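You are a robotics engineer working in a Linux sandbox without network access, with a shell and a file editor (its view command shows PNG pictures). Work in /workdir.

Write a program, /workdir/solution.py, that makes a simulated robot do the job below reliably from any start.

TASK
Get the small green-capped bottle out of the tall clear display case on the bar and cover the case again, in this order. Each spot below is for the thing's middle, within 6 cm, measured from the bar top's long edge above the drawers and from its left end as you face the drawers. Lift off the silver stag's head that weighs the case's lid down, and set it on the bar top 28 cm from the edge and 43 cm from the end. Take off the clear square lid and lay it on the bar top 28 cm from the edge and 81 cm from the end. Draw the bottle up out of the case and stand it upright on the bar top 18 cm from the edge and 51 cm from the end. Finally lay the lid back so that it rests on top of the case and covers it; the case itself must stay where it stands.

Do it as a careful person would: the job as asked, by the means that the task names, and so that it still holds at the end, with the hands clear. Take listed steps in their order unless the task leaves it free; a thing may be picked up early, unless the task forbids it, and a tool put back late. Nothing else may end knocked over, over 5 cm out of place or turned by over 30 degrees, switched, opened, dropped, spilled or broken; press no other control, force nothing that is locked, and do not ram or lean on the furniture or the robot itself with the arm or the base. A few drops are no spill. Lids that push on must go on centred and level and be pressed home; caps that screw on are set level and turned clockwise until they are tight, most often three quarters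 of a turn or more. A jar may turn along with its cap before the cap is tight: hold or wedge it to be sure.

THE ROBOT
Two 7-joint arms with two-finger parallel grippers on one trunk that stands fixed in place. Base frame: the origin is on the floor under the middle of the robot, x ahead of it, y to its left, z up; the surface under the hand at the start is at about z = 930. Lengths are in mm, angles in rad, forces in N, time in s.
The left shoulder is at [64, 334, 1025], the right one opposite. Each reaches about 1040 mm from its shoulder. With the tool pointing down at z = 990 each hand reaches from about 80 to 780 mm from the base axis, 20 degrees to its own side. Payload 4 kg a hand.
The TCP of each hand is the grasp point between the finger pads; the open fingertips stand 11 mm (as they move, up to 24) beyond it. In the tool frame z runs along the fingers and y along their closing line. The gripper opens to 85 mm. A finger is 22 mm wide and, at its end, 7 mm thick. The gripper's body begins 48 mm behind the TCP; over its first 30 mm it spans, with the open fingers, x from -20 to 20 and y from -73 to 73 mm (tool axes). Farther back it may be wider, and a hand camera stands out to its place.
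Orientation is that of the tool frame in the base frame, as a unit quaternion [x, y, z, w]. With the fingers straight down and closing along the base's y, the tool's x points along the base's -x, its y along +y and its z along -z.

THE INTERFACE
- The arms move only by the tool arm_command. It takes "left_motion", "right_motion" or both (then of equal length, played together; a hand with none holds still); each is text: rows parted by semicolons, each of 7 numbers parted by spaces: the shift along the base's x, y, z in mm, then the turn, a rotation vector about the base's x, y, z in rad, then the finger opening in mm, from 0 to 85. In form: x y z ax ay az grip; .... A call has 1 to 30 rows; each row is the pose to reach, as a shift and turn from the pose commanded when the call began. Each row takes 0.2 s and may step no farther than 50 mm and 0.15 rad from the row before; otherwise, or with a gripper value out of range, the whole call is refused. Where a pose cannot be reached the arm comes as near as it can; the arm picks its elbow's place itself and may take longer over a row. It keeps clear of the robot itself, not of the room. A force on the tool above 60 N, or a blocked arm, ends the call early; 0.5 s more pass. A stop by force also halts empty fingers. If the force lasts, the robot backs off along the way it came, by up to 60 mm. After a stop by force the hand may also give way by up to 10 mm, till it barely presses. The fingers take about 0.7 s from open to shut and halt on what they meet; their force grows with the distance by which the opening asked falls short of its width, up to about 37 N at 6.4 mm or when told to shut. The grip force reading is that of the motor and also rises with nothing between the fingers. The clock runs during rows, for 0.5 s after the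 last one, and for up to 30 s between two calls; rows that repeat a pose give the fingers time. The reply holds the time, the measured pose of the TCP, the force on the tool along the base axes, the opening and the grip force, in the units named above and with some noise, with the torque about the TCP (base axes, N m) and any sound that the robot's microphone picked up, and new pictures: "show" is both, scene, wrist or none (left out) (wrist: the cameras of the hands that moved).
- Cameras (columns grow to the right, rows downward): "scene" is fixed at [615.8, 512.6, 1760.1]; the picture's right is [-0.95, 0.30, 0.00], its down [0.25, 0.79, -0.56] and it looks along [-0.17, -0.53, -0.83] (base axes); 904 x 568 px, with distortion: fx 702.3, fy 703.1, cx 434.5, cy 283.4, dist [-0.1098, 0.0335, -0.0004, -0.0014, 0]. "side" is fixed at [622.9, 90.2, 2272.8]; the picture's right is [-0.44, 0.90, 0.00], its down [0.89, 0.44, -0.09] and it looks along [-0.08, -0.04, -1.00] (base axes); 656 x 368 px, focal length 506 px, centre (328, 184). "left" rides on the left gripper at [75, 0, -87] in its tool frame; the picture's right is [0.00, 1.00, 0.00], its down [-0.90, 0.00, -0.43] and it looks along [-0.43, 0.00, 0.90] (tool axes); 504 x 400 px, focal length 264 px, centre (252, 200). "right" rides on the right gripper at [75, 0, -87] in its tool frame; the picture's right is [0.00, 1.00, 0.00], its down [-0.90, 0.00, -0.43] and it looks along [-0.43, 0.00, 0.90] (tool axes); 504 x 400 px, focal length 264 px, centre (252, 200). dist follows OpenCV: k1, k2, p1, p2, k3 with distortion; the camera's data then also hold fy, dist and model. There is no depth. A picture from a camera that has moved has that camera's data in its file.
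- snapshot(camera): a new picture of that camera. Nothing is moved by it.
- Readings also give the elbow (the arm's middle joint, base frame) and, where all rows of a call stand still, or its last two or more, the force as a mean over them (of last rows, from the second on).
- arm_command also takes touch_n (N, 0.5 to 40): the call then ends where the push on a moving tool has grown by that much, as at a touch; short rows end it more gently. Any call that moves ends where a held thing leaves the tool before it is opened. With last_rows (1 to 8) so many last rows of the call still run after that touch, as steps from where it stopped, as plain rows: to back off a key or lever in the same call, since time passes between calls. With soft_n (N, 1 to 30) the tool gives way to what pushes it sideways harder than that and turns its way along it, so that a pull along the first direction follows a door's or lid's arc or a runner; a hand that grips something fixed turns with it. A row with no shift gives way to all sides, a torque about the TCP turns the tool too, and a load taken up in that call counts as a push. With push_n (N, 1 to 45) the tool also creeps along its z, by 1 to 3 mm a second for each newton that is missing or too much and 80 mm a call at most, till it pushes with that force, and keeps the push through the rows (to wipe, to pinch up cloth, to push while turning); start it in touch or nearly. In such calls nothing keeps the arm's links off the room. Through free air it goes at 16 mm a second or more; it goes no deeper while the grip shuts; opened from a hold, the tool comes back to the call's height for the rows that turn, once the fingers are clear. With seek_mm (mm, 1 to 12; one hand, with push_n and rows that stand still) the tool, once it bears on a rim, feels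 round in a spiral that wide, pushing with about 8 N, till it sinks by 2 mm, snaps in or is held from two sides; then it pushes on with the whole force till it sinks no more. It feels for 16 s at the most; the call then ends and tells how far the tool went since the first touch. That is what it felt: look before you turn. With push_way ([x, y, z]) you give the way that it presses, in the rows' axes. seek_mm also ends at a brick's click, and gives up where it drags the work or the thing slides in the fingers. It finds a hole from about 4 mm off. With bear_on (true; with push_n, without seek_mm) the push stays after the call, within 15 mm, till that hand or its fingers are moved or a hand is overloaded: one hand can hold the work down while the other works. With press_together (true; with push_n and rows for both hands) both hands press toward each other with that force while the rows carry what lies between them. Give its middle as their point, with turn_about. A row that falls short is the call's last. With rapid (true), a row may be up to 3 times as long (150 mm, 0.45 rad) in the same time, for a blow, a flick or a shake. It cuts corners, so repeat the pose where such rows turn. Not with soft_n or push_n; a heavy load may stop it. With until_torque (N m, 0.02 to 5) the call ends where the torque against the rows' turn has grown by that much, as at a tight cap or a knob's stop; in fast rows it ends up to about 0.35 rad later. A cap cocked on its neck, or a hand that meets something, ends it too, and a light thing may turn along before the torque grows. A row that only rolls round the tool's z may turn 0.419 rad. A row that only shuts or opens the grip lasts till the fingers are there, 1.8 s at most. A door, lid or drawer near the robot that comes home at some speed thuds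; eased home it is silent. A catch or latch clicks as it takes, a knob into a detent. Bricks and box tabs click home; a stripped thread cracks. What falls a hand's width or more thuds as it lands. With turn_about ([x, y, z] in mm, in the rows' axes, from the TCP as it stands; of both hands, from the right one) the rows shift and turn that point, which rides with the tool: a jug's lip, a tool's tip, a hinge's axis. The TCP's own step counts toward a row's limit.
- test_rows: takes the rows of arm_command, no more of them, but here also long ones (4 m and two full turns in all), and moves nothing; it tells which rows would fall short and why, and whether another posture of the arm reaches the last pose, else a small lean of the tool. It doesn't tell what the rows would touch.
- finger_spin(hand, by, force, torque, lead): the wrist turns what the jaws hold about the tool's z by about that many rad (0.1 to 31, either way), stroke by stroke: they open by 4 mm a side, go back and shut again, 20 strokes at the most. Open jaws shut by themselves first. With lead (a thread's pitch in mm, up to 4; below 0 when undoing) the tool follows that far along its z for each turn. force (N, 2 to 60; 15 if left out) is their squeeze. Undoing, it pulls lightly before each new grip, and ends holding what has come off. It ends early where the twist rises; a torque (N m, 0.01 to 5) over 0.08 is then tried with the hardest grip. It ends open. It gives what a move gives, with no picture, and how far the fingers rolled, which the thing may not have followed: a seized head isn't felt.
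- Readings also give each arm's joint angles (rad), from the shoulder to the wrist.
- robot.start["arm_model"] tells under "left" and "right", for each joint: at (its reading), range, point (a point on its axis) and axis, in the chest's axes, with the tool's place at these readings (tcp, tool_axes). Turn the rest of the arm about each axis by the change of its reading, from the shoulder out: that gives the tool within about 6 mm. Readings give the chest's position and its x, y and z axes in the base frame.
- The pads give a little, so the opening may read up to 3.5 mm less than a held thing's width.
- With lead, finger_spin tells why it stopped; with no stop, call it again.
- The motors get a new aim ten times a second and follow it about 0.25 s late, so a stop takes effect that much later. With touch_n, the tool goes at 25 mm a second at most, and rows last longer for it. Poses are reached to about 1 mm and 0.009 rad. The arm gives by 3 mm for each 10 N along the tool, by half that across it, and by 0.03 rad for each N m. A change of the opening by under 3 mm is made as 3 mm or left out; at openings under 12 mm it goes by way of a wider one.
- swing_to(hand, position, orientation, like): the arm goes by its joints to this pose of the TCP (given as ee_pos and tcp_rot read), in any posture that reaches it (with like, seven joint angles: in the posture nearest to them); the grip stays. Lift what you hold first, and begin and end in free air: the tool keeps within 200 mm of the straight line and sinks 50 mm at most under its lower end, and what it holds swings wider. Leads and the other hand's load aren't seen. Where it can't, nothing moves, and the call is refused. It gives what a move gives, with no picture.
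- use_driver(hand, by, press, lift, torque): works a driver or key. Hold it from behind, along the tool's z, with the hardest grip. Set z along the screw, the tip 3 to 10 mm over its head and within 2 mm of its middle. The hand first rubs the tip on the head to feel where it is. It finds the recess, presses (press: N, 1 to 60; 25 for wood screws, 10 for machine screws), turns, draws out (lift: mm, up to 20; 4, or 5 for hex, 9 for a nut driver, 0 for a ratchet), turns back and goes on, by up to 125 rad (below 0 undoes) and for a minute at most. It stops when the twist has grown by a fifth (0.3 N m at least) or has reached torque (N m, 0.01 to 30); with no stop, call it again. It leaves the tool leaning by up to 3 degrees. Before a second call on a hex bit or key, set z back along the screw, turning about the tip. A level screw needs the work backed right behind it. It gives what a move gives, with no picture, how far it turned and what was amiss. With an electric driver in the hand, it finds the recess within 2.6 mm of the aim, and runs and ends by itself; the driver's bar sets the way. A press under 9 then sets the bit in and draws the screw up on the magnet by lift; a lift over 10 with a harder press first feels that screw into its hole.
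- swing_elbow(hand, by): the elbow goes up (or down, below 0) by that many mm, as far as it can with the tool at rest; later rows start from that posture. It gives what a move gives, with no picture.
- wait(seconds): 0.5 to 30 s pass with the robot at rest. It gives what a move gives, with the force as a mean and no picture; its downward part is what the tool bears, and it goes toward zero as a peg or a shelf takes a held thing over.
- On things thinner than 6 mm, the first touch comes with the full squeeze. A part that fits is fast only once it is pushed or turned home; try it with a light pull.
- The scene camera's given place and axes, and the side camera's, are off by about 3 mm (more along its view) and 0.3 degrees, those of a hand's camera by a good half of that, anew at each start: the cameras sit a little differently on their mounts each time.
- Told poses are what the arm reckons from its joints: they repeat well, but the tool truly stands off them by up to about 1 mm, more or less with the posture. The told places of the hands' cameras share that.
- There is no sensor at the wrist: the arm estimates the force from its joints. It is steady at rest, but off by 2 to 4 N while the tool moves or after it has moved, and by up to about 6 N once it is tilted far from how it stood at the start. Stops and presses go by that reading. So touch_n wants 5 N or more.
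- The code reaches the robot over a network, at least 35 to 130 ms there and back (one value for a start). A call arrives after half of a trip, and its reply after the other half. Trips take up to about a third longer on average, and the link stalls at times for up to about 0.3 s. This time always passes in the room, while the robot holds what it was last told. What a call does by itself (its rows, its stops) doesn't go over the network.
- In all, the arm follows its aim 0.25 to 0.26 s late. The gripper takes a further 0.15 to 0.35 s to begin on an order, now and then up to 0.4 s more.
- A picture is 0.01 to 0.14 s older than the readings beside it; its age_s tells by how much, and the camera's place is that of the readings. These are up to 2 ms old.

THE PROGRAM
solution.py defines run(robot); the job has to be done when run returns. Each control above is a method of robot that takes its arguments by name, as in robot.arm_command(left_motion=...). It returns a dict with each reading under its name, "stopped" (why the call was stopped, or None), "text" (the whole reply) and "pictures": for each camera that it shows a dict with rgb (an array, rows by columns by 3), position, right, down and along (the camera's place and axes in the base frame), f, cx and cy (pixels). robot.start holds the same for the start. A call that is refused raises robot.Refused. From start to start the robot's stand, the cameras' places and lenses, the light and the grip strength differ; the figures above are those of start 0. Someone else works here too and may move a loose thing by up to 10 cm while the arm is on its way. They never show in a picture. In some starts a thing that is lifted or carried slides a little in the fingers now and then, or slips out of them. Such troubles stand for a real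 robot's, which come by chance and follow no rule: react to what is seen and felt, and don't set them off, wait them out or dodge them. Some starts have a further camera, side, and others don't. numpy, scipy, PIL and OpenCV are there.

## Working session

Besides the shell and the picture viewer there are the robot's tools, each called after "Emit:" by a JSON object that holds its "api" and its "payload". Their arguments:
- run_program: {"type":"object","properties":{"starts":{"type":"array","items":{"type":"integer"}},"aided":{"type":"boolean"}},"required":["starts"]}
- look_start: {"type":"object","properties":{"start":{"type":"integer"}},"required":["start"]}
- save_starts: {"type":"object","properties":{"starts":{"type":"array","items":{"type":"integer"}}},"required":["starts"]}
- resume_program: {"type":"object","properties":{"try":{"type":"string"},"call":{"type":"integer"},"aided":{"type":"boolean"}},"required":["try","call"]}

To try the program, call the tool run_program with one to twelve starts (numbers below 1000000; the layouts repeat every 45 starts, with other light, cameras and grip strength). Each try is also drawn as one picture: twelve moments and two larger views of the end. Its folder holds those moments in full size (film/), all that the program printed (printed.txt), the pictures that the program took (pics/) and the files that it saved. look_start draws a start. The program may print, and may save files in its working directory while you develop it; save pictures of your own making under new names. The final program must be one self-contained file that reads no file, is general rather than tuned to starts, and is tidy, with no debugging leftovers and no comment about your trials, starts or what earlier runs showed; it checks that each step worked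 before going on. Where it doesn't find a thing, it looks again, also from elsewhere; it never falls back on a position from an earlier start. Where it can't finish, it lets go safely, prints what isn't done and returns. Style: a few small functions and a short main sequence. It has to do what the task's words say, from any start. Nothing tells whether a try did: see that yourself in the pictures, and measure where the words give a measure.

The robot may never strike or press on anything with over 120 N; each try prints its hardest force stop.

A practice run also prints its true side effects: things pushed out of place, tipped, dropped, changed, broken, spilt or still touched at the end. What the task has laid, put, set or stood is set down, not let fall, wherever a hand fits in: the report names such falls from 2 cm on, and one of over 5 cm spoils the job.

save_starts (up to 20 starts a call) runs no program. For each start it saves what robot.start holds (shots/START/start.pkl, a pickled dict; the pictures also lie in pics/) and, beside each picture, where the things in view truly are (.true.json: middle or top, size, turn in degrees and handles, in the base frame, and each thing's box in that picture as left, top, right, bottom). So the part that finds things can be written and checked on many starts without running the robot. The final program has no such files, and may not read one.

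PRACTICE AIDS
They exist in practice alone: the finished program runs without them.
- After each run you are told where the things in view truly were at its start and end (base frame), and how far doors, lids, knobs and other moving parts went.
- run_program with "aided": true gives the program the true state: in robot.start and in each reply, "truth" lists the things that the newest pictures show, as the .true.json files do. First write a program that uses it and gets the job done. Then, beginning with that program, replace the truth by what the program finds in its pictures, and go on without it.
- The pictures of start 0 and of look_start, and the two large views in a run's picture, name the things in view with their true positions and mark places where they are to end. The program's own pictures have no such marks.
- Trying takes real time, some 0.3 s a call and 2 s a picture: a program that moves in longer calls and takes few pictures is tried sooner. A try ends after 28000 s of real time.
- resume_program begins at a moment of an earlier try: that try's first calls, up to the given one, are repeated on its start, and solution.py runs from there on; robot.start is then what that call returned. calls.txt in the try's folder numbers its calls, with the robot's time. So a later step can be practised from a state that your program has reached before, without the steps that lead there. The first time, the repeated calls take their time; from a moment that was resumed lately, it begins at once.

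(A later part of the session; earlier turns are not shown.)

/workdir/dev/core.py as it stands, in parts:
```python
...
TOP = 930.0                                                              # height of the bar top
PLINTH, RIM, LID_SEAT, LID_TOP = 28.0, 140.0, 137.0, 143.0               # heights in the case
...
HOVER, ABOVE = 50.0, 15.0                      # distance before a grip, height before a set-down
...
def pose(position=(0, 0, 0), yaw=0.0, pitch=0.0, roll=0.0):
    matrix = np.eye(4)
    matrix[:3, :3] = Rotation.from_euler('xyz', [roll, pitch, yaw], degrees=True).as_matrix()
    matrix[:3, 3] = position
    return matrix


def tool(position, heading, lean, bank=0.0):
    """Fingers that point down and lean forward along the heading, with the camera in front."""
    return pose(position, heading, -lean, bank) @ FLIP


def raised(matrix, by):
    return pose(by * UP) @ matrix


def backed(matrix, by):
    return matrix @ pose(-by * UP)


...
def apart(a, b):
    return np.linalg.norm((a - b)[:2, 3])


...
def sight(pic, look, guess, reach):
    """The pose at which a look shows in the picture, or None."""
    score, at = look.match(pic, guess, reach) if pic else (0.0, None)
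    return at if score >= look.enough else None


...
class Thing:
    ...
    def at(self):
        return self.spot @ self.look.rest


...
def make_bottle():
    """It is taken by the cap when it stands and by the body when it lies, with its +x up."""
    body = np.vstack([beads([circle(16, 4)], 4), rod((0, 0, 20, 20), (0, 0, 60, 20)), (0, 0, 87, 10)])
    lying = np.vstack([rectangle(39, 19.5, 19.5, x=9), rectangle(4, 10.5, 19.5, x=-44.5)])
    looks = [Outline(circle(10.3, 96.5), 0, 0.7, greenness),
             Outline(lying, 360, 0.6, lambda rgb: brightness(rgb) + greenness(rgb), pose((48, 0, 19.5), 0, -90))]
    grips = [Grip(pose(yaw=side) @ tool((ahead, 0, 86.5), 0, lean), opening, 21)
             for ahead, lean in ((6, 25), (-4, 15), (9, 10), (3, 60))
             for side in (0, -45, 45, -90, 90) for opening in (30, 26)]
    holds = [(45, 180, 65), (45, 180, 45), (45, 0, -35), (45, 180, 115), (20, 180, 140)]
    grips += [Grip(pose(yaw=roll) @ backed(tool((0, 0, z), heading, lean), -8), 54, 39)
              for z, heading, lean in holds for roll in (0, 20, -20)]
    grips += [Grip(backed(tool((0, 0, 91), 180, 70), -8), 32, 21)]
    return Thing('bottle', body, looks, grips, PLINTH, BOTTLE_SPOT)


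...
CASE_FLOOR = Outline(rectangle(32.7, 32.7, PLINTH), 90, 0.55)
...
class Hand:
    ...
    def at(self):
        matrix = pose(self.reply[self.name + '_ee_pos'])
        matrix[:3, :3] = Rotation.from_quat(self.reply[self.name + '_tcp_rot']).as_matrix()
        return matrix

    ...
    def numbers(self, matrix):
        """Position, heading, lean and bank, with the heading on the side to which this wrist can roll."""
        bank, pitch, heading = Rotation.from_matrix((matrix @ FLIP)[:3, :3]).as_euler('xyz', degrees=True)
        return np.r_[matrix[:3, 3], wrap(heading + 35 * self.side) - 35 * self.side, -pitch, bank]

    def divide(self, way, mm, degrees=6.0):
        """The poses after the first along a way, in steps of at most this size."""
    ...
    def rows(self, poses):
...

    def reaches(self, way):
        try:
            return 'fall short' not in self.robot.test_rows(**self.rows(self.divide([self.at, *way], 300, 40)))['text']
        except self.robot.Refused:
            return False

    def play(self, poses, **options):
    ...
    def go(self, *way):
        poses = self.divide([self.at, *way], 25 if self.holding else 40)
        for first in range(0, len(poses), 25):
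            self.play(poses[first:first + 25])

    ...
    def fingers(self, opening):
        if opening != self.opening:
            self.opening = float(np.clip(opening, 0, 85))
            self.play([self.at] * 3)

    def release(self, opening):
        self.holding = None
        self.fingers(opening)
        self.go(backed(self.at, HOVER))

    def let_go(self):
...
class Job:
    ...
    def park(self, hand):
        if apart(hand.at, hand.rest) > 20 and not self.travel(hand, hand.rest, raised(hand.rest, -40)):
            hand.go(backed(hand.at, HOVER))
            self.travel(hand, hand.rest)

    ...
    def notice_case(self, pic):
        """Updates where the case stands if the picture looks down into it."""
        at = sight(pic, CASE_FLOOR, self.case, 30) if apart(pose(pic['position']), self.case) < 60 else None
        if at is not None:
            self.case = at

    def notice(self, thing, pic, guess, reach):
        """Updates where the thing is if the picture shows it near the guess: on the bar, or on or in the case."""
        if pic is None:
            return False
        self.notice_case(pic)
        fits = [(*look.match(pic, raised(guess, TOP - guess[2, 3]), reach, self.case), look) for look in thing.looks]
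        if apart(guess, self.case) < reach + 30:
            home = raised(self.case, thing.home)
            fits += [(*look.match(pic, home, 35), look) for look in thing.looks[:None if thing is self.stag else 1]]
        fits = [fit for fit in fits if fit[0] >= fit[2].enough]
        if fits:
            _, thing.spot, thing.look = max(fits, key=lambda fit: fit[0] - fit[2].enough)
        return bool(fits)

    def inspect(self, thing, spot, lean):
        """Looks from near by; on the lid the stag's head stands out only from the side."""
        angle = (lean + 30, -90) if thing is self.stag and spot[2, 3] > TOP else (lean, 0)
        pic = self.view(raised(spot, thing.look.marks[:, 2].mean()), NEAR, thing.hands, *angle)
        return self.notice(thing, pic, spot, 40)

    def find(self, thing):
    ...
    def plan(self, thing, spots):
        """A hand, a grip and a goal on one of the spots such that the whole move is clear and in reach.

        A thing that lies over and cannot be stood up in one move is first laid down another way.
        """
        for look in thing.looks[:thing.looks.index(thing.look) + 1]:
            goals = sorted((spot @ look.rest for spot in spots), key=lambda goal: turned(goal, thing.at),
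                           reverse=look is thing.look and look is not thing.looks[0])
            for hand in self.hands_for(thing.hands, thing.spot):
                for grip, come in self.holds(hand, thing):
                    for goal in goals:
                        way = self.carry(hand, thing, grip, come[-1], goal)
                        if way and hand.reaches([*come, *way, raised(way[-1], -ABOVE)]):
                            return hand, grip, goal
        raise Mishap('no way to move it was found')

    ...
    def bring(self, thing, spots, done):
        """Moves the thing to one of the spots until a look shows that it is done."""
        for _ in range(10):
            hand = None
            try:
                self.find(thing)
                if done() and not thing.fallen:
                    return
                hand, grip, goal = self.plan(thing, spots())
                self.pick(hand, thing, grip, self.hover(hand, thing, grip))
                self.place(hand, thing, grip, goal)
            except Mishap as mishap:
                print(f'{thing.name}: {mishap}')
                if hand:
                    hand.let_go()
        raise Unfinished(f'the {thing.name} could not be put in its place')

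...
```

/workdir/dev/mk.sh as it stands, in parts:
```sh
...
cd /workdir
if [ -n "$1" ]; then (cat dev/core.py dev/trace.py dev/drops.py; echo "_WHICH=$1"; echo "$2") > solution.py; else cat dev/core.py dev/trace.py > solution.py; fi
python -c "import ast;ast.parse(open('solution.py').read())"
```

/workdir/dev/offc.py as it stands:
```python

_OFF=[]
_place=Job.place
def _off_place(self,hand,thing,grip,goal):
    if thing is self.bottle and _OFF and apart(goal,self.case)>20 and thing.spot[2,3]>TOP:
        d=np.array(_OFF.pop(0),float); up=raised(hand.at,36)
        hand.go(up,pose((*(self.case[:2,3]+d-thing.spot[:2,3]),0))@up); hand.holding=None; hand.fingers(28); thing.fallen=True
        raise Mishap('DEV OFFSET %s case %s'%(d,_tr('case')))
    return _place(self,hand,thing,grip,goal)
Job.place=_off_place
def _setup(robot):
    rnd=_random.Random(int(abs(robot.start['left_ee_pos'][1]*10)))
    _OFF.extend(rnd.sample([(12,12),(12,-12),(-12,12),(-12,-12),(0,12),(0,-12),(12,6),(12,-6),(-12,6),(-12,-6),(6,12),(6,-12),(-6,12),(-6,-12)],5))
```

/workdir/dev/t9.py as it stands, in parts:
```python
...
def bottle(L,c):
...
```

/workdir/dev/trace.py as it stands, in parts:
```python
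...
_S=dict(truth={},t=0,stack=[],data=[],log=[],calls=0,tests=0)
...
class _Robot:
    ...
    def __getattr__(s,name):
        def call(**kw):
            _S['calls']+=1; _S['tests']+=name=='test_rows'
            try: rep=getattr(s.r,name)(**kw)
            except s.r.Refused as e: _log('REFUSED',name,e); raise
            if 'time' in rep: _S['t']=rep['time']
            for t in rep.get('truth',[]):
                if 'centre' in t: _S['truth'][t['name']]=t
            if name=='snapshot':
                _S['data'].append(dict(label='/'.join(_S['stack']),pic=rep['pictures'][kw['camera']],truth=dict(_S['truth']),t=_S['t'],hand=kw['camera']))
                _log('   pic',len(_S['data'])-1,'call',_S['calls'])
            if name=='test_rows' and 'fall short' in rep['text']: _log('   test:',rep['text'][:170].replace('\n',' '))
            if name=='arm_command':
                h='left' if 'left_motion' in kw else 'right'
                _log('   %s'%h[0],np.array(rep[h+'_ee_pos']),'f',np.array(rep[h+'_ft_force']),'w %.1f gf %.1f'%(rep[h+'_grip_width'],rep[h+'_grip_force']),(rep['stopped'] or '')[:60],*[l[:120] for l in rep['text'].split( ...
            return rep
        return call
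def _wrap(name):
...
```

```bash
cd /workdir && grep -v " pic \|match n\|test:" runs/030_start24/log.txt | cut -c1-230 | sed -n '/166.1 find bottle/,$p' | sed -n 1,30p; grep -v " pic \|match n" runs/030_start20/log.txt | cut -c1-230 | tail -12
```

```text
 166.1 find bottle
 168.1    l [ 644.7    2.8 1123.6] f [1.3 0.7 0.4] w 25.9 gf 0.0  left hand out of reach, approached as far as the arm can: row 1 (row 1: joint 4 at its end (1 is at the shoulder); short 
 168.1 !! find bottle Mishap('the arm fell short')
 168.1 find bottle
 174.7    l [ 598.5   -0.2 1133.5] f [ 0.7  0.1 -0.9] w 25.9 gf 0.1  
 176.7    l [ 598.7   -0.2 1133.3] f [ 0.7  0.2 -1. ] w 85.1 gf 0.1  
 176.7   notice bottle False [649.9  -0.2 958. ] y1.7 look 0 | true [706.  94. 953.] y-9 t90
 178.6    l [ 621.4   -0.1 1158.7] f [ 0.5  1.8 -0.1] w 85.1 gf 0.1  
 178.6   notice bottle True [706.3  97.7 930. ] y80.9 look 1 | true [706.  94. 953.] y-9 t90
 184.2    l [ 686.1  118.8 1037.8] f [0.7 0.9 1.3] w 85.1 gf 0.1  
 184.2   notice bottle True [704.7  90.6 930. ] y80.9 look 1 | true [706.  94. 953.] y-9 t90
 184.2 plan bottle
 188.6    l [ 399.6  339.5 1190.9] f [ 1.9  1.2 -0.1] w 85.1 gf 0.0  
 188.6   -> left grip 50 [ 701.4  101.   962.9 -108.1   23.4   21.9] to [545.5  90.9 962.9  26.9  23.4  21.9] goal tilt 90
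 188.6 hover bottle
 191.3    l [ 399.7  339.4 1190.9] f [1.9 1.1 0. ] w 54.4 gf 0.0  | [706.  94. 953.] y-9 t90
 196.9    l [ 689.1  124.8 1116.8] f [0.5 2.  0.8] w 54.4 gf 0.1  | [706.  94. 953.] y-9 t90
 198.1    l [ 688.4  122.4 1014.4] f [-2.6 -0.3 14.2] w 57.7 gf 3.1  | [706.  94. 953.] y-9 t90
 198.1   notice bottle True [712.2  93.2 930. ] y100.5 look 1 | true [706.  94. 953.] y-9 t90
 198.1 !! hover bottle Mishap('it is not where it was')
 199.3    l [ 677.9  147.9 1047.8] f [1.  0.9 1.2] w 53.3 gf 0.4 stopped in row 2 (left hand): the held thing left the tool;  | [706.  94. 953.] y-9 t90
 199.3 find bottle
 203.3    l [ 691.5  113.7 1038.3] f [1.1 1.4 1. ] w 52.9 gf 0.0  
 205.1    l [ 691.5  113.8 1038.3] f [0.8 1.6 1. ] w 85.1 gf 0.1  
 205.1   notice bottle True [718.2  99.1 930. ] y82.3 look 1 | true [706.  94. 953.] y-9 t90
 205.1 plan bottle
 209.5    l [ 399.4  340.3 1189.8] f [ 0.9  1.6 -0.4] w 85.1 gf 0.0  
 209.5   -> left grip 50 [ 714.7  109.3  962.9 -106.7   23.4   21.9] to [545.8  90.8 962.9  28.3  23.4  21.9] goal tilt 90
 209.5 hover bottle
 211.9    l [ 399.7  340.2 1190.1] f [ 1.1  1.2 -0.3] w 54.4 gf 0.0  | [706.  94. 953.] y-9 t90
 352.1    test: right hand would fall short: row 3, 4 (row 3: joint 4 at its end (1 is at the shoulder); short by 43.0 mm and 0.07 rad; another posture of the arm reaches the last pose)
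 352.1 !! plan bottle Mishap('no way to move it was found')
 352.1 find bottle
 355.9    l [ 617.8   52.2 1144.3] f [-1.5  0.4 -1. ] w 85.2 gf 0.1  
 355.9   notice bottle True [661.3  61.4 958. ] y-0.4 look 0 | true [ 662.   62. 1004.] y-79 t0
 355.9 plan bottle
 355.9    test: left hand would fall short: row 3, 4 (row 3: joint 4, 6 at its end (1 is at the shoulder); short by 6.0 mm and 0.157 rad; another posture of the arm reaches the last pose
 355.9    test: left hand would fall short: row 3, 4 (row 3: joint 4, 6 at its end (1 is at the shoulder); short by 6.0 mm and 0.157 rad; another posture of the arm reaches the last pose
 359.8    l [ 400.2  339.5 1189.5] f [-1.2 -0.3 -1.6] w 85.2 gf 0.0  
 359.8    test: right hand would fall short: row 3, 4 (row 3: joint 4 at its end (1 is at the shoulder); short by 43.0 mm and 0.07 rad; another posture of the arm reaches the last pose)
 359.8    test: right hand would fall short: row 3, 4 (row 3: joint 4 at its end (1 is at the shoulder); short by 43.0 mm and 0.07 rad; another posture of the arm reaches the last pose)
 359.8 !! plan bottle Mishap('no way to move it was found')
```

```bash
cd /workdir && grep -n "" runs/030_start24/log.txt | sed -n '/168.1 find bottle/,/176.7/p' | cut -c1-250; awk '$2>167 && $2<177' runs/030_start24/calls.txt; ls runs/030_start24/film
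```

```text
193: 168.1 find bottle
194: 168.1    test: left hand would fall short: row 1 (row 1: joint 4 at its end (1 is at the shoulder); short by 18.0 mm and 0.0 rad; another posture of the arm reaches the last pose)
195: 174.7    l [ 598.5   -0.2 1133.5] f [ 0.7  0.1 -0.9] w 25.9 gf 0.1  
196: 176.7    l [ 598.7   -0.2 1133.3] f [ 0.7  0.2 -1. ] w 85.1 gf 0.1  
138 167.1 s test_rows
139 167.2 s test_rows
140 167.3 s test_rows
141 168.1 s arm_command
142 168.2 s test_rows
143 168.3 s test_rows
144 174.7 s arm_command
145 176.7 s arm_command
146 176.8 s snapshot
147 176.9 s test_rows
00_0s.png
01_25s.png
02_51s.png
03_73s.png
04_98s.png
05_125s.png
06_167s.png
07_210s.png
08_266s.png
09_331s.png
10_412s.png
11_485s.png
```

```bash
cd /workdir && cat > dev/probe.py <<'EOF'

def run(robot):
    np.set_printoptions(precision=2,suppress=True,linewidth=200)
    r=robot.wait(seconds=0.5)
    h=Hand(robot,'left'); h.reply=r; h.opening=26.0
    print(r['text']); print(h.numbers(h.at))
    goal=tool((598.5,-0.2,1133.5),0,40)
    for z in (1133.5,):
        way=[raised(h.at,z-h.at[2,3]),goal]
        print(robot.test_rows(**h.rows(h.divide([h.at,*way],300,40)))['text'])
        print(robot.test_rows(**h.rows(h.divide([h.at,*way],40)))['text'])
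    t=r['time']
    for p in h.divide([h.at,*way],40):
        r=robot.arm_command(**h.rows([p])); h.reply=r
        print('%.1f'%(r['time']-t),h.numbers(h.at),np.array(r['left_joint angles']),np.array(r['left_elbow']),r['stopped']); t=r['time']
    print(r['text'])
    print([ (x['name'],x['centre']) for x in robot.snapshot(camera='scene')['truth'] if 'case' in x['name']])
EOF
cat dev/core.py dev/probe.py > solution.py
```

```text
(no output)
```

Emit:
{"api": "resume_program", "payload": {"try": "030_start24", "call": 143, "aided": true}}

```text
start 24: the program ran to its end; ended at 179 s after 14 calls; force stops 0; side effects: none; picture: runs/031_start24/film.png
truly, at the start (base frame, mm): stag head pourer middle [652.0, -1.0, 1099.0], turned 0.0 degrees; bar top top [747.0, 0.0, 930.0], turned -90.0 degrees; display case lid middle [650.0, 0.0, 1070.0], turned 0.0 degrees; clear display case middle [650.0, 0.0, 1000.0], turned 0.0 degrees
truly, at the end (base frame, mm): stag head pourer middle [651.0, 178.0, 956.0], turned 3.0 degrees; bar top top [747.0, 0.0, 930.0], turned -90.0 degrees; display case lid middle [649.0, -199.0, 933.0], turned -1.0 degrees; green-capped bottle middle [650.0, 0.0, 1004.0], turned -92.0 degrees; clear display case middle [650.0, 0.0, 1000.0], turned 0.0 degrees; green bottle cap middle [650.0, 0.0, 1051.0], turned -92.0 degrees; ice cube middle [931.0, 62.0, 1035.0], turned -52.0 degrees; mixing glass middle [931.0, 63.0, 1005.0], turned -90.0 degrees
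truly, parts that move: top left bar cupboard drawer slides from 0 (shut) to 455 (open) mm: 0 at the start, 0 to 0 on the way, 0 at the end; second left bar cupboard drawer slides from 0 (shut) to 455 (open) mm: 0 at the start, 0 to 0 on the way, 0 at the end; atomiser button slides from 0 (shut) to 4 (open) mm: -0 at the start, -0 to -0 on the way, -0 at the end; right bar cupboard drawer slides from 0 (shut) to 455 (open) mm: 0 at the start, 0 to 0 on the way, 0 at the end; gift box lid turns from 0 (shut) to 170 (open) degrees: -0 at the start, -0 to -0 on the way, -0 at the end
.8  1123.7   -43.16   10.63    0.26]
left hand would fall short: row 1 (row 1: joint 4 at its end (1 is at the shoulder); short by 7.0 mm and 0.0 rad; another posture of the arm reaches the last pose)
left hand would fall short: row 1 (row 1: joint 4 at its end (1 is at the shoulder); short by 7.0 mm and 0.0 rad; another posture of the arm reaches the last pose)
0.9 [ 643.7     3.2  1127.2   -43.04   10.79    0.18] [ 0.48  0.98 -0.34  0.02  0.29  1.96  0.24] [ 370.9  172.  1260. ] None
1.0 [ 638.9     2.6  1133.3   -38.73   13.9     0.26] [ 0.42  0.81 -0.37  0.41  0.27  1.7   0.09] [ 337.9  213.  1317.9] None
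1.5 [ 634.5     2.8  1132.3   -33.42   17.11    0.21] [ 0.39  0.71 -0.37  0.63  0.26  1.53 -0.03] [ 314.2  232.1 1345.9] None
1.6 [ 629.6     1.5  1134.2   -28.96   20.45    0.05] [ 0.39  0.63 -0.35  0.78  0.26  1.4  -0.13] [ 291.   242.  1365.7] None
0.8 [ 623.5     2.5  1134.3   -23.88   23.91    0.22] [ 0.4   0.56 -0.33  0.93  0.28  1.27 -0.26] [ 265.9  249.  1383.1] None
0.9 [ 618.1    -0.7  1132.7   -19.17   26.87   -0.04] [ 0.43  0.51 -0.29  1.03  0.31  1.18 -0.38] [ 247.9  248.9 1392.9] None
0.8 [ 614.9     1.1  1134.4   -14.33   30.35    0.2 ] [ 0.48  0.46 -0.25  1.12  0.37  1.1  -0.52] [ 228.1  248.  1402. ] None
0.9 [ 607.8     0.4  1134.4    -9.72   33.37    0.04] [ 0.55  0.43 -0.2   1.2   0.43  1.04 -0.67] [ 211.   244.2 1407.9] None
0.7 [ 604.9     0.7  1132.6    -4.89   36.76    0.18] [ 0.62  0.41 -0.14  1.26  0.52  1.   -0.84] [ 199.2  236.1 1411. ] None
1.0 [ 597.6    -0.2  1133.2     0.37   39.77   -0.01] [ 0.71  0.4  -0.09  1.3   0.61  1.   -1.02] [ 187.1  227.1 1411.9] None
time: 179.4
left_ee_pos: [597.6, -0.2, 1133.2]
left_tcp_rot: [0.94, 0.003, 0.34, -0.001]
left_ft_force: [2.0, 2.8, -0.4]
left_wrist_torque: [-0.29, -0.08, -0.22]
left_grip_width: 25.9
left_grip_force: 0.0
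left_joint angles: [0.714, 0.401, -0.087, 1.302, 0.614, 1.0, -1.016]
left_elbow: [187.1, 227.1, 1411.9]
right_ee_pos: [400.7, -339.4, 1189.3]
right_tcp_rot: [0.976, 0.001, 0.217, 0.0]
right_ft_force: [-0.8, -1.1, -0.6]
right_wrist_torque: [0.34, -0.38, 0.05]
right_grip_width: 84.7
right_grip_force: 0.1
right_joint angles: [-0.093, -0.246, -0.026, 1.7, -0.037, 1.251, 0.07]
right_elbow: [-42.9, -325.9, 1433.1]
left joints allow a turn about the tool's z of: [4.363, -3.142]
chest position: [-0.1, -0.1, 1024.9]
chest axes: [[1.0, 0.0, 0.0], [0.0, 1.0, 0.0], [0.0, 0.0, 1.0]]
[('display case lid', [649.0, -199.0, 933.0]), ('clear display case', [650.0, 0.0, 1000.0])]
```

```bash
cd /workdir && grep "survey None\|notice.*True" runs/030_start24/log.txt | sed -n '1,1p;7,12p' | cut -c1-200; cat > dev/probe.py <<'EOF'

class R:
    def __init__(s,r): s.r=r; s.start=r.start; s.Refused=r.Refused
    def __getattr__(s,n):
        def call(**kw):
            rep=getattr(s.r,n)(**kw)
            print(n,{k:str(v)[:700] for k,v in kw.items()},'->',rep['text'][:330] if n=='test_rows' else (rep.get('time'),rep.get('left_joint angles'),[l for l in rep['text'].split('\n') if ':' not in l[:22] or 'heard' in l]))
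            return rep
        return call
def run(robot):
    np.set_printoptions(precision=2,suppress=True,linewidth=200)
    job=Job(R(robot)); job.corner=pose((371,612,TOP)); job.case=pose((650,-0.2,TOP),1.7)
    for th,p in ((job.stag,(651,178,TOP)),(job.lid,(649,-199,TOP)),(job.bottle,(649.9,-0.2,TOP+PLINTH))): th.spot,th.look=pose(p),th.looks[0]
    h=job.hands['left']; h.opening=26.0; job.hands['right'].opening=85.
    print(h.numbers(h.at),robot.start['left_joint angles'])
    job.inspect(job.bottle,job.bottle.spot,25)
    print([ (x['name'],x['centre']) for x in robot.snapshot(camera='scene')['truth'] if 'case' in x['name']])
EOF
cat dev/core.py dev/probe.py > solution.py
```

```text
  28.2    survey None case [648.5  -0.4] y-0.5 | true [ 650.    0. 1000.] y0 t0 lid [ 650.    0. 1070.] y0 t0 corner [370.3 610.5]
 101.4   notice lid True [ 651.3   -0.6 1067. ] y-0.9 look 0 | true [ 650.   -1. 1070.] y0 t0
 103.1   notice lid True [ 651.9   -1.2 1067. ] y-0.4 look 0 | true [ 650.   -1. 1070.] y0 t0
 121.7   notice lid True [ 649.8 -198.6  930. ] y-0.8 look 0 | true [ 649. -199.  933.] y-1 t0
 128.7   notice bottle True [649.6  -1.1 958. ] y0.3 look 0 | true [ 650.    0. 1004.] y-90 t0
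 132.9   notice bottle True [649.   -0.8 958. ] y2.2 look 0 | true [ 650.    0. 1004.] y-90 t0
 146.8   notice bottle True [636.6   4.2 958. ] y1.7 look 0 | true [ 637.    5. 1004.] y-91 t0
```

Emit:
{"api": "resume_program", "payload": {"try": "030_start24", "call": 141, "aided": true}}

```text
start 24: the program ran to its end; ended at 177 s after 6 calls; force stops 0; side effects: dash bottle tipped; display case tipped; display case was pushed out of place; picture: runs/032_start24/film.png
truly, at the start (base frame, mm): stag head pourer middle [652.0, -1.0, 1099.0], turned 0.0 degrees; bar top top [747.0, 0.0, 930.0], turned -90.0 degrees; display case lid middle [650.0, 0.0, 1070.0], turned 0.0 degrees; clear display case middle [650.0, 0.0, 1000.0], turned 0.0 degrees
truly, at the end (base frame, mm): stag head pourer middle [652.0, 197.0, 956.0], turned 5.0 degrees; bar top top [747.0, 0.0, 930.0], turned -90.0 degrees; display case lid middle [649.0, -199.0, 933.0], turned -1.0 degrees; green-capped bottle middle [685.0, 82.0, 953.0], turned -15.0 degrees; clear display case middle [678.0, 90.0, 966.0], turned 47.0 degrees; green bottle cap middle [673.0, 37.0, 953.0], turned -15.0 degrees; ice cube middle [931.0, 62.0, 1035.0], turned -52.0 degrees; mixing glass middle [931.0, 63.0, 1005.0], turned -90.0 degrees
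truly, parts that move: top left bar cupboard drawer slides from 0 (shut) to 455 (open) mm: 0 at the start, 0 to 0 on the way, 0 at the end; second left bar cupboard drawer slides from 0 (shut) to 455 (open) mm: 0 at the start, 0 to 0 on the way, 0 at the end; atomiser button slides from 0 (shut) to 4 (open) mm: -0 at the start, -0 to -0 on the way, -0 at the end; right bar cupboard drawer slides from 0 (shut) to 455 (open) mm: 0 at the start, 0 to 0 on the way, 0 at the end; gift box lid turns from 0 (shut) to 170 (open) degrees: -0 at the start, -0 to -0 on the way, -0 at the end
[ 644.4     2.7  1123.6   -43.16   10.63    0.26] [0.485, 0.988, -0.34, 0.021, 0.288, 1.955, 0.237]
test_rows {'left_motion': '0.0000 0.0000 19.8354 -0.0000 -0.0000 0.0000 26.0000; -11.9171 -1.4500 19.8354 -0.0694 -0.1053 0.3756 26.0000; -23.8341 -2.9000 19.8354 -0.0985 -0.2371 0.7478 26.0000; -23.8341 -2.9000 19.8354 -0.0985 -0.2371 0.7478 26.0000'} -> left hand would fall short: row 1 (row 1: joint 4 at its end (1 is at the shoulder); short by 18.0 mm and 0.0 rad; another posture of the arm reaches the last pose)
test_rows {'left_motion': '0.0000 0.0000 9.2128 -0.0000 -0.0000 0.0000 26.0000; -22.9264 -1.4500 9.2128 -0.1398 -0.2166 0.3738 26.0000; -45.8528 -2.9000 9.2128 -0.1968 -0.4862 0.7344 26.0000; -45.8528 -2.9000 9.2128 -0.1968 -0.4862 0.7344 26.0000'} -> every row is in reach
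arm_command {'left_motion': '0.0000 0.0000 9.2128 -0.0000 -0.0000 0.0000 26.0000; -5.0948 -0.3222 9.2128 -0.0376 -0.0428 0.0836 26.0000; -10.1895 -0.6444 9.2128 -0.0715 -0.0888 0.1670 26.0000; -15.2843 -0.9667 9.2128 -0.1018 -0.1378 0.2501 26.0000; -20.3790 -1.2889 9.2128 -0.1281 -0.1896 0.3327 26.0000; -25.4738 -1.6111 9.2128 -0.1505 -0.2442 0.4148 26.0000; -30.5685 -1.9333 9.2128 -0.1687 -0.3013 0.4962 26.0000; -35.6633 -2.2556 9.2128 -0.1826 -0.3607 0.5767 26.0000; -40.7580 -2.5778 9.2128 -0.1920 -0.4225 0.6561 26.0000; -45.8528 -2.9000 9.2128 -0.1968 -0.4862 0.7344 26.0000; -45.8528 -2.9000 9.2128 -0.1968 -0.4862 0.7344 26.0000'} -> (174.9, [1.412, 1.108, 2.091, 1.346, -1.286, 1.443, 0.154], ["left joints allow a turn about the tool's z of: [3.84, -3.142]"])
arm_command {'left_motion': '0.0000 0.0000 0.0000 0.0000 0.0000 0.0000 85.0000; 0.0000 0.0000 0.0000 0.0000 0.0000 0.0000 85.0000; 0.0000 0.0000 0.0000 0.0000 0.0000 0.0000 85.0000'} -> (176.8, [1.414, 1.108, 2.091, 1.346, -1.285, 1.443, 0.154], ["left joints allow a turn about the tool's z of: [3.84, -3.142]"])
snapshot {'camera': 'left'} -> (None, None, ['taken'])
[('display case lid', [649.0, -199.0, 933.0]), ('clear display case', [678.0, 90.0, 966.0])]
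```

```bash
cd /workdir && python - <<'EOF'
import pickle,numpy as np
np.set_printoptions(precision=1,suppress=True)
for n in (0,7,31415):
    s=pickle.load(open(f'shots/{n}/start.pkl','rb')); m=s['arm_model']
    print(s['chest position'])
    for h in ('left','right'):
        a=m[h]; J=a['joints'] if isinstance(a,dict) and 'joints' in a else a
        P=np.array([j['point'] for j in J]); t=np.array(a['tcp'])
        print(h,P[1],np.linalg.norm(P[3]-P[1]).round(1),np.linalg.norm(P[5]-P[3]).round(1),np.linalg.norm(t-P[5]).round(1),(P[5]-t)@np.array(a['tool_axes']).T)
print([j['range'] for j in J])
EOF
```

```text
[0.2, 0.2, 1024.9]Traceback (most recent call last):
  File "<stdin>", line 8, in <module>
TypeError: string indices must be integers, not 'str'
```

```bash
cd /workdir && python - <<'EOF'
import pickle,numpy as np
np.set_printoptions(precision=1,suppress=True)
s=pickle.load(open(f'shots/0/start.pkl','rb')); print(s['arm_model']['left'])
EOF
```

```text
{'at': [0.73374, -0.02601, 0.26773, 1.23901, 0.0089, 1.92702, 2.67786], 'range': [[-3.05433, 3.05433], [-2.19911, 2.19911], [-3.05433, 3.05433], [0.03491, 2.53073], [-3.05433, 3.05433], [-2.04204, 2.04204], [-3.05433, 3.05433]], 'point': [[60.0, 330.0, -128.4], [63.6, 334.0, 0.0], [63.8, 342.4, 210.3], [56.9, 340.3, 420.7], [228.7, 247.3, 493.5], [317.4, 202.8, 530.5], [317.5, 202.8, 363.0]], 'axis': [[0.0, 0.0, -1.0], [0.6697, 0.7427, 0.0], [-0.0193, 0.0174, 0.9997], [0.4494, 0.8933, -0.0069], [0.8382, -0.419, 0.3493], [0.4466, 0.8947, 0.0015], [0.0011, 0.0011, -1.0]], 'slides': [False, False, False, False, False, False, False], 'tcp': [317.7, 203.0, 221.0], 'tool_axes': [[-1.0, -0.0008, -0.0011], [-0.0008, 1.0, 0.0011], [0.0011, 0.0011, -1.0]]}
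```

```bash
cd /workdir && python - <<'EOF'
p='dev/core.py'; s=open(p).read()
def rep(a,b):
    global s
    assert s.count(a)==1,(s.count(a),a)
    s=s.replace(a,b)
rep('''    def reaches(self, way):
        try:
            return 'fall short' not in self.robot.test_rows(**self.rows(self.divide([self.at, *way], 300, 40)))['text']
        except self.robot.Refused:
            return False
''','''    def stretched(self, matrix):
        """Whether the elbow would be nearly straight, from where the arm may swing round into another posture."""
        return np.linalg.norm(backed(matrix, 309.5)[:3, 3] - (64, 334 * self.side, 1025)) > 728

    def reaches(self, way):
        if any(map(self.stretched, self.divide(way, 40)) ):
            return False
        try:
            return 'fall short' not in self.robot.test_rows(**self.rows(self.divide([self.at, *way], 300, 40)))['text']
        except self.robot.Refused:
            return False
'''.replace("self.divide(way, 40)) )","[way[0], *self.divide(way, 40)]))"))
rep('''    def release(self, opening):
        self.holding = None
        self.fingers(opening)
        self.go(backed(self.at, HOVER))
''','''    def back_off(self):
        way = [backed(self.at, by) for by in np.linspace(10, HOVER, 5)]
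        self.go(*[matrix for matrix in way if not self.stretched(matrix)][-1:])

    def release(self, opening):
        self.holding = None
        self.fingers(opening)
        self.back_off()
''')
rep("            hand.go(backed(hand.at, HOVER))\n            self.travel","            hand.back_off()\n            self.travel")
rep("if way and hand.reaches([*come, *way, raised(way[-1], -ABOVE)]):","if way and hand.reaches([*come, *way, raised(way[-1], -ABOVE), backed(way[-1], HOVER)]):")
rep("((6, 25), (-4, 15), (9, 10), (3, 60))","((6, 25), (-4, 25), (9, 10), (10, 17), (3, 60))")
rep('''        if pic is None:
            return False
        self.notice_case(pic)
''','''        if pic is None:
            return False
''')
rep('''        return self.notice(thing, pic, spot, 40)
''','''        self.notice_case(pic)
        return self.notice(thing, pic, spot, 40)
''')
rep("at = sight(pic, CASE_FLOOR, self.case, 30) if apart(pose(pic['position']), self.case) < 60 else None","above = pic and apart(pose(pic['position']), self.case) < 60\n        at = sight(pic, CASE_FLOOR, self.case, 30) if above else None")
open(p,'w').write(s)

p='dev/trace.py'; s=open(p).read()
rep('''            try: rep=getattr''','''            t0=_S['t']
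            try: rep=getattr''')
rep('''                h='left' if 'left_motion' in kw else 'right'
''','''                h='left' if 'left_motion' in kw else 'right'
                q=np.array(rep[h+'_joint angles']); n=kw[h+'_motion'].count(';')+1; dq=np.abs(q-_S.get(h,q)).max(); _S[h]=q
                if dq>0.25+0.22*n or q[3]<0.25: print('  JOINTS t=%.0f'%_S['t'],h,'rows',n,'dq %.2f q4 %.2f'%(dq,q[3]),'/'.join(_S['stack']))
''')
open(p,'w').write(s)
EOF
sed -n '/def reaches/,/def play/p' dev/core.py
(sed 's/for _ in range(10):/for _ in range(16):/' dev/core.py; cat dev/trace.py dev/offc.py) > solution.py
```

```text
    def reaches(self, way):
        if any(map(self.stretched, [way[0], *self.divide(way, 40)])):
            return False
        try:
            return 'fall short' not in self.robot.test_rows(**self.rows(self.divide([self.at, *way], 300, 40)))['text']
        except self.robot.Refused:
            return False

    def play(self, poses, **options):
```

Emit:
{"api": "run_program", "payload": {"starts": [20,24,25,29], "aided": true}}

```text
start 20: the program ran to its end; ended at 398 s after 284 calls; force stops 0; side effects: none; picture: runs/033_start20/film.png
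truly, at the start (base frame, mm): stag head pourer middle [652.0, 49.0, 1099.0], turned 0.0 degrees; bar top top [748.0, 50.0, 930.0], turned -90.0 degrees; display case lid middle [650.0, 50.0, 1070.0], turned 0.0 degrees; clear display case middle [650.0, 50.0, 1000.0], turned 0.0 degrees
truly, at the end (base frame, mm): stag head pourer middle [649.0, 230.0, 956.0], turned 2.0 degrees; bar top top [748.0, 50.0, 930.0], turned -90.0 degrees; display case lid middle [645.0, 50.0, 1070.0], turned 0.0 degrees; green-capped bottle middle [549.0, 152.0, 976.0], turned -99.0 degrees; clear display case middle [645.0, 50.0, 1000.0], turned 1.0 degrees; green bottle cap middle [549.0, 152.0, 1023.0], turned -99.0 degrees
truly, parts that move: top left bar cupboard drawer slides from 0 (shut) to 455 (open) mm: 0 at the start, 0 to 0 on the way, 0 at the end; second left bar cupboard drawer slides from 0 (shut) to 455 (open) mm: 0 at the start, 0 to 0 on the way, 0 at the end; gift box lid turns from 0 (shut) to 170 (open) degrees: -0 at the start, -0 to -0 on the way, -0 at the end
bottle: DEV OFFSET [  0. -12.] case [ 650.   50. 1000.] y0 t0
  found bottle look 0 [ 648.   39. 1004.] y-90 t0
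bottle: DEV OFFSET [ 6. 12.] case [ 650.   50. 1000.] y0 t0
  found bottle look 0 [ 656.   63. 1004.] y-90 t0
bottle: DEV OFFSET [-12.   6.] case [ 650.   50. 1000.] y0 t0
  found bottle look 0 [ 637.   57. 1004.] y-91 t0
bottle: DEV OFFSET [12. 12.] case [ 651.   53. 1000.] y1 t0
  found bottle look 0 [ 660.   66. 1004.] y-92 t0
bottle: DEV OFFSET [ 0. 12.] case [ 645.   50. 1000.] y1 t0
  found bottle look 0 [ 644.   63. 1004.] y-99 t0
t=397 calls 284 tests 61 pics 39

start 24: the program ran to its end; ended at 458 s after 361 calls; force stops 0; side effects: none; picture: runs/033_start24/film.png
truly, at the start (base frame, mm): stag head pourer middle [652.0, -1.0, 1099.0], turned 0.0 degrees; bar top top [747.0, 0.0, 930.0], turned -90.0 degrees; display case lid middle [650.0, 0.0, 1070.0], turned 0.0 degrees; clear display case middle [650.0, 0.0, 1000.0], turned 0.0 degrees
truly, at the end (base frame, mm): stag head pourer middle [649.0, 181.0, 956.0], turned -67.0 degrees; bar top top [747.0, 0.0, 930.0], turned -90.0 degrees; display case lid middle [647.0, 3.0, 1070.0], turned -90.0 degrees; green-capped bottle middle [550.0, 102.0, 976.0], turned -83.0 degrees; clear display case middle [648.0, 4.0, 1000.0], turned 0.0 degrees; green bottle cap middle [550.0, 102.0, 1023.0], turned -83.0 degrees
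truly, parts that move: top left bar cupboard drawer slides from 0 (shut) to 455 (open) mm: 0 at the start, 0 to 0 on the way, 0 at the end; atomiser button slides from 0 (shut) to 4 (open) mm: -0 at the start, -0 to -0 on the way, -0 at the end; second left bar cupboard drawer slides from 0 (shut) to 455 (open) mm: 0 at the start, 0 to 0 on the way, 0 at the end; gift box lid turns from 0 (shut) to 170 (open) degrees: -0 at the start, -0 to -0 on the way, -0 at the end
stag's head: it slipped out of the fingers
  found stag's head look 0 [470. 237. 956.] y-67 t1
bottle: DEV OFFSET [-12.   6.] case [ 651.    2. 1000.] y-1 t0
  found bottle look 0 [ 639.    8. 1004.] y-88 t0
bottle: it slipped out of the fingers
bottle: DEV OFFSET [  6. -12.] case [ 651.    2. 1000.] y0 t0
  found bottle look 0 [ 657.  -11. 1004.] y-85 t0
bottle: DEV OFFSET [ -6. -12.] case [ 647.    5. 1000.] y-1 t0
  found bottle look 0 [ 641.   -8. 1004.] y-85 t0
bottle: DEV OFFSET [-12.  -6.] case [ 646.    5. 1000.] y-1 t0
  found bottle look 0 [ 633.   -3. 1004.] y-84 t0
bottle: the fingers did not get hold of it
  found bottle look 0 [ 635.   -4. 1004.] y-83 t0
bottle: the fingers did not get hold of it
  found bottle look 0 [ 635.   -5. 1004.] y-83 t0
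lid: the fingers did not get hold of it
t=458 calls 361 tests 81 pics 55

start 25: the program ran to its end; ended at 416 s after 335 calls; force stops 0; side effects: none; picture: runs/033_start25/film.png
truly, at the start (base frame, mm): stag head pourer middle [652.0, 49.0, 1099.0], turned 0.0 degrees; bar top top [748.0, 50.0, 930.0], turned -90.0 degrees; display case lid middle [650.0, 50.0, 1070.0], turned 0.0 degrees; clear display case middle [650.0, 50.0, 1000.0], turned 0.0 degrees
truly, at the end (base frame, mm): stag head pourer middle [654.0, 233.0, 956.0], turned 0.0 degrees; bar top top [748.0, 50.0, 930.0], turned -90.0 degrees; display case lid middle [649.0, 66.0, 1070.0], turned 1.0 degrees; green-capped bottle middle [553.0, 153.0, 976.0], turned -102.0 degrees; clear display case middle [649.0, 66.0, 1000.0], turned 1.0 degrees; green bottle cap middle [553.0, 153.0, 1023.0], turned -102.0 degrees
truly, parts that move: top left bar cupboard drawer slides from 0 (shut) to 455 (open) mm: 0 at the start, 0 to 0 on the way, 0 at the end; second left bar cupboard drawer slides from 0 (shut) to 455 (open) mm: 0 at the start, 0 to 0 on the way, 0 at the end; gift box lid turns from 0 (shut) to 170 (open) degrees: -0 at the start, -0 to -0 on the way, -0 at the end
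bottle: DEV OFFSET [12. -6.] case [ 650.   50. 1000.] y0 t0
  found bottle look 0 [ 663.   45. 1004.] y-90 t0
bottle: DEV OFFSET [ -6. -12.] case [ 647.   54. 1000.] y-1 t0
  found bottle look 0 [ 641.   42. 1004.] y-94 t0
bottle: DEV OFFSET [ 0. 12.] case [ 647.   54. 1000.] y0 t0
  found bottle look 0 [ 647.   67. 1004.] y-97 t0
bottle: DEV OFFSET [12.  6.] case [ 648.   61. 1000.] y0 t0
  found bottle look 0 [ 660.   68. 1004.] y-101 t0
bottle: DEV OFFSET [ 12. -12.] case [ 651.   62. 1000.] y1 t0
  found bottle look 0 [ 662.   50. 1004.] y-103 t0
lid: it is not where it was
t=416 calls 335 tests 77 pics 47

start 29: the program ran to its end; ended at 381 s after 303 calls; force stops 0; side effects: none; picture: runs/033_start29/film.png
truly, at the start (base frame, mm): stag head pourer middle [652.0, -1.0, 1099.0], turned 0.0 degrees; bar top top [747.0, 0.0, 930.0], turned -90.0 degrees; display case lid middle [650.0, 0.0, 1070.0], turned 0.0 degrees; clear display case middle [650.0, 0.0, 1000.0], turned 0.0 degrees
truly, at the end (base frame, mm): stag head pourer middle [649.0, 179.0, 956.0], turned -1.0 degrees; bar top top [747.0, 0.0, 930.0], turned -90.0 degrees; display case lid middle [649.0, 8.0, 1070.0], turned 1.0 degrees; green-capped bottle middle [549.0, 101.0, 976.0], turned -87.0 degrees; clear display case middle [648.0, 8.0, 1000.0], turned 0.0 degrees; green bottle cap middle [549.0, 101.0, 1023.0], turned -87.0 degrees
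truly, parts that move: top left bar cupboard drawer slides from 0 (shut) to 455 (open) mm: 0 at the start, 0 to 0 on the way, 0 at the end; second left bar cupboard drawer slides from 0 (shut) to 455 (open) mm: 0 at the start, 0 to 0 on the way, 0 at the end; gift box lid turns from 0 (shut) to 170 (open) degrees: -0 at the start, -0 to -0 on the way, -0 at the end
bottle: DEV OFFSET [  6. -12.] case [ 650.    0. 1000.] y0 t0
  found bottle look 0 [ 657.  -13. 1004.] y-91 t0
bottle: it slipped out of the fingers
bottle: DEV OFFSET [-12.  -6.] case [ 646.    4. 1000.] y-2 t0
  found bottle look 0 [ 634.   -1. 1004.] y-96 t0
bottle: DEV OFFSET [  0. -12.] case [ 646.    4. 1000.] y-2 t0
  found bottle look 0 [ 646.   -7. 1004.] y-96 t0
bottle: the fingers did not get hold of it
  found bottle look 0 [ 644.   -7. 1004.] y-96 t0
bottle: the fingers did not get hold of it
  found bottle look 0 [ 642.   -7. 1004.] y-95 t0
bottle: the fingers did not get hold of it
  found bottle look 0 [ 640.   -7. 1004.] y-95 t0
bottle: DEV OFFSET [ 6. 12.] case [ 647.    8. 1000.] y-1 t0
  found bottle look 0 [ 655.   19. 1004.] y-88 t0
t=381 calls 303 tests 67 pics 44
```

```bash
cd /workdir; for r in 033_start24 030_start23; do echo == $r; grep -v " pic \|match n\|test:" runs/$r/log.txt | cut -c1-200 | grep -B13 -A8 "pick lid Mishap"; done
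```

```text
== 033_start24
 398.8 plan lid
 398.8   -> right grip 0 [ 647.9 -197.8  944.     0.3   25.    -0. ] to [ 646.     4.5 1081.     0.    25.    -0. ] goal tilt 0
 398.8 hover lid
 400.2    r [ 626.6 -198.   995.1] f [-0.4 -0.3 -0.3] w 85.1 gf 0.1  | [ 646. -199.  933.] y1 t0
 400.2   notice lid True [ 645.9 -198.8  930. ] y0.7 look 0 | true [ 642. -200.  933.] y1 t0
 400.2 pick lid
 401.0    r [ 624.3 -199.1  997.9] f [-0.8 -0.6  0.2] w 85.1 gf 0.0  | [ 589. -215.  933.] y0 t0
 403.6    r [ 644.9 -199.4  953.3] f [-1.6 -2.2  0.4] w 85.1 gf 0.1  | [ 589. -215.  933.] y0 t0
 407.4    r [ 645.  -198.8  944.2] f [-2.2 -1.   0.3] w 85.1 gf 0.2 stopped in row 16 (right hand): the force on the tool change | [ 589. -215.  933.] y0 t0
 408.1    r [ 645.1 -198.6  948.5] f [-1.1 -0.3 -0.5] w 85.1 gf 0.1  | [ 589. -215.  933.] y0 t0
 409.7    r [ 645.1 -198.6  948.5] f [-2.3 -0.4 -0.1] w 77.3 gf 0.1  | [ 589. -215.  933.] y0 t0
 411.4    r [ 645.  -198.4  950.4] f [-2.2 -0.2  1.9] w 64.4 gf 0.9  | [ 589. -215.  933.] y0 t0
 413.0    r [ 644.9 -198.4  948.5] f [-0.5 -1.2  0.7] w 85.1 gf 0.1  | [ 589. -215.  933.] y0 t0
 413.0 !! pick lid Mishap('the fingers did not get hold of it')
 413.9    r [ 623.5 -198.7  994.1] f [-1.  -0.1 -0.4] w 85.1 gf 0.0  | [ 589. -215.  933.] y0 t0
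 413.9 find lid
 415.1    r [ 617.5 -198.9 1024.7] f [-1.   0.  -0.1] w 85.1 gf 0.1  
 415.1   notice lid False [ 645.9 -198.8  930. ] y0.7 look 0 | true [ 589. -215.  933.] y0 t0
 417.1    r [ 617.5 -199.  1158.6] f [-3.7  1.  -0.5] w 85.1 gf 0.1  
 417.1   notice lid True [ 590.  -214.1  930. ] y0.7 look 0 | true [ 589. -215.  933.] y0 t0
 419.5    r [ 560.5 -213.8 1025.4] f [-2.1  0.1 -0.1] w 85.1 gf 0.1  
 419.5   notice lid True [ 590.2 -214.7  930. ] y-0.5 look 0 | true [ 589. -215.  933.] y0 t0
== 030_start23
 352.8 plan lid
 352.8   -> right grip 0 [ 552.7 -195.6  944.    -0.4   25.    -0. ] to [ 549.7    5.8 1081.     2.5   25.    -0. ] goal tilt 0
 352.8 hover lid
 354.5    r [ 531.4 -195.   994.5] f [ 1.2  0.5 -0.3] w 84.7 gf 0.2  | [ 554. -196.  933.] y-1 t0
 354.5   notice lid True [ 553.3 -196.   930. ] y-0.7 look 0 | true [ 554. -196.  933.] y-1 t0
 354.5 pick lid
 355.4    r [ 532.2 -195.9  999.4] f [ 0.4  0.8 -0.7] w 84.7 gf 0.1  | [ 554. -196.  933.] y-1 t0
 358.2    r [ 552.  -195.9  952.6] f [ 0.6 -0.6  0.9] w 84.7 gf 0.0  | [ 599. -226.  933.] y-1 t0
 361.4    r [ 552.1 -195.9  944.7] f [ 0.7 -0.3  0.5] w 85.1 gf 0.7 stopped in row 13 (right hand): the force on the tool change | [ 599. -226.  933.] y-1 t0
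 362.2    r [ 551.7 -196.1  949.3] f [ 1.6 -0.2 -0.9] w 84.7 gf 0.1  | [ 599. -226.  933.] y-1 t0
 363.8    r [ 551.7 -196.1  949.4] f [ 1.6 -0.2 -1. ] w 76.8 gf 0.0  | [ 599. -226.  933.] y-1 t0
 365.2    r [ 551.7 -196.8  951.1] f [ 0.6 -2.   3.2] w 64.5 gf 1.2  | [ 599. -226.  933.] y-1 t0
 366.8    r [ 551.7 -196.5  949. ] f [0.3 0.1 0.3] w 85.1 gf 0.0  | [ 599. -226.  933.] y-1 t0
 366.8 !! pick lid Mishap('the fingers did not get hold of it')
 367.8    r [ 530.3 -196.2  995.4] f [-1.  -0.2 -0.1] w 85.1 gf 0.0  | [ 599. -226.  933.] y-1 t0
 367.8 find lid
 369.1    r [ 524.4 -195.6 1024.3] f [ 0.5 -1.3 -0.8] w 85.1 gf 0.0  
 369.1   notice lid True [ 597.7 -226.1  930. ] y1.0 look 0 | true [ 599. -226.  933.] y-1 t0
 369.1 covered
 369.1    covered False case [550.4   5.8] y2.5 | true [ 551.    4. 1000.] y3 t0 lid [ 599. -226.  933.] y-1 t0 corner [271.1 613.3]
 369.1 plan lid
 369.1   -> right grip 1 [ 597.7 -226.8  944.    91.    25.    -0. ] to [ 550.4    5.2 1081.    92.5   25.    -0. ] goal tilt 0
```

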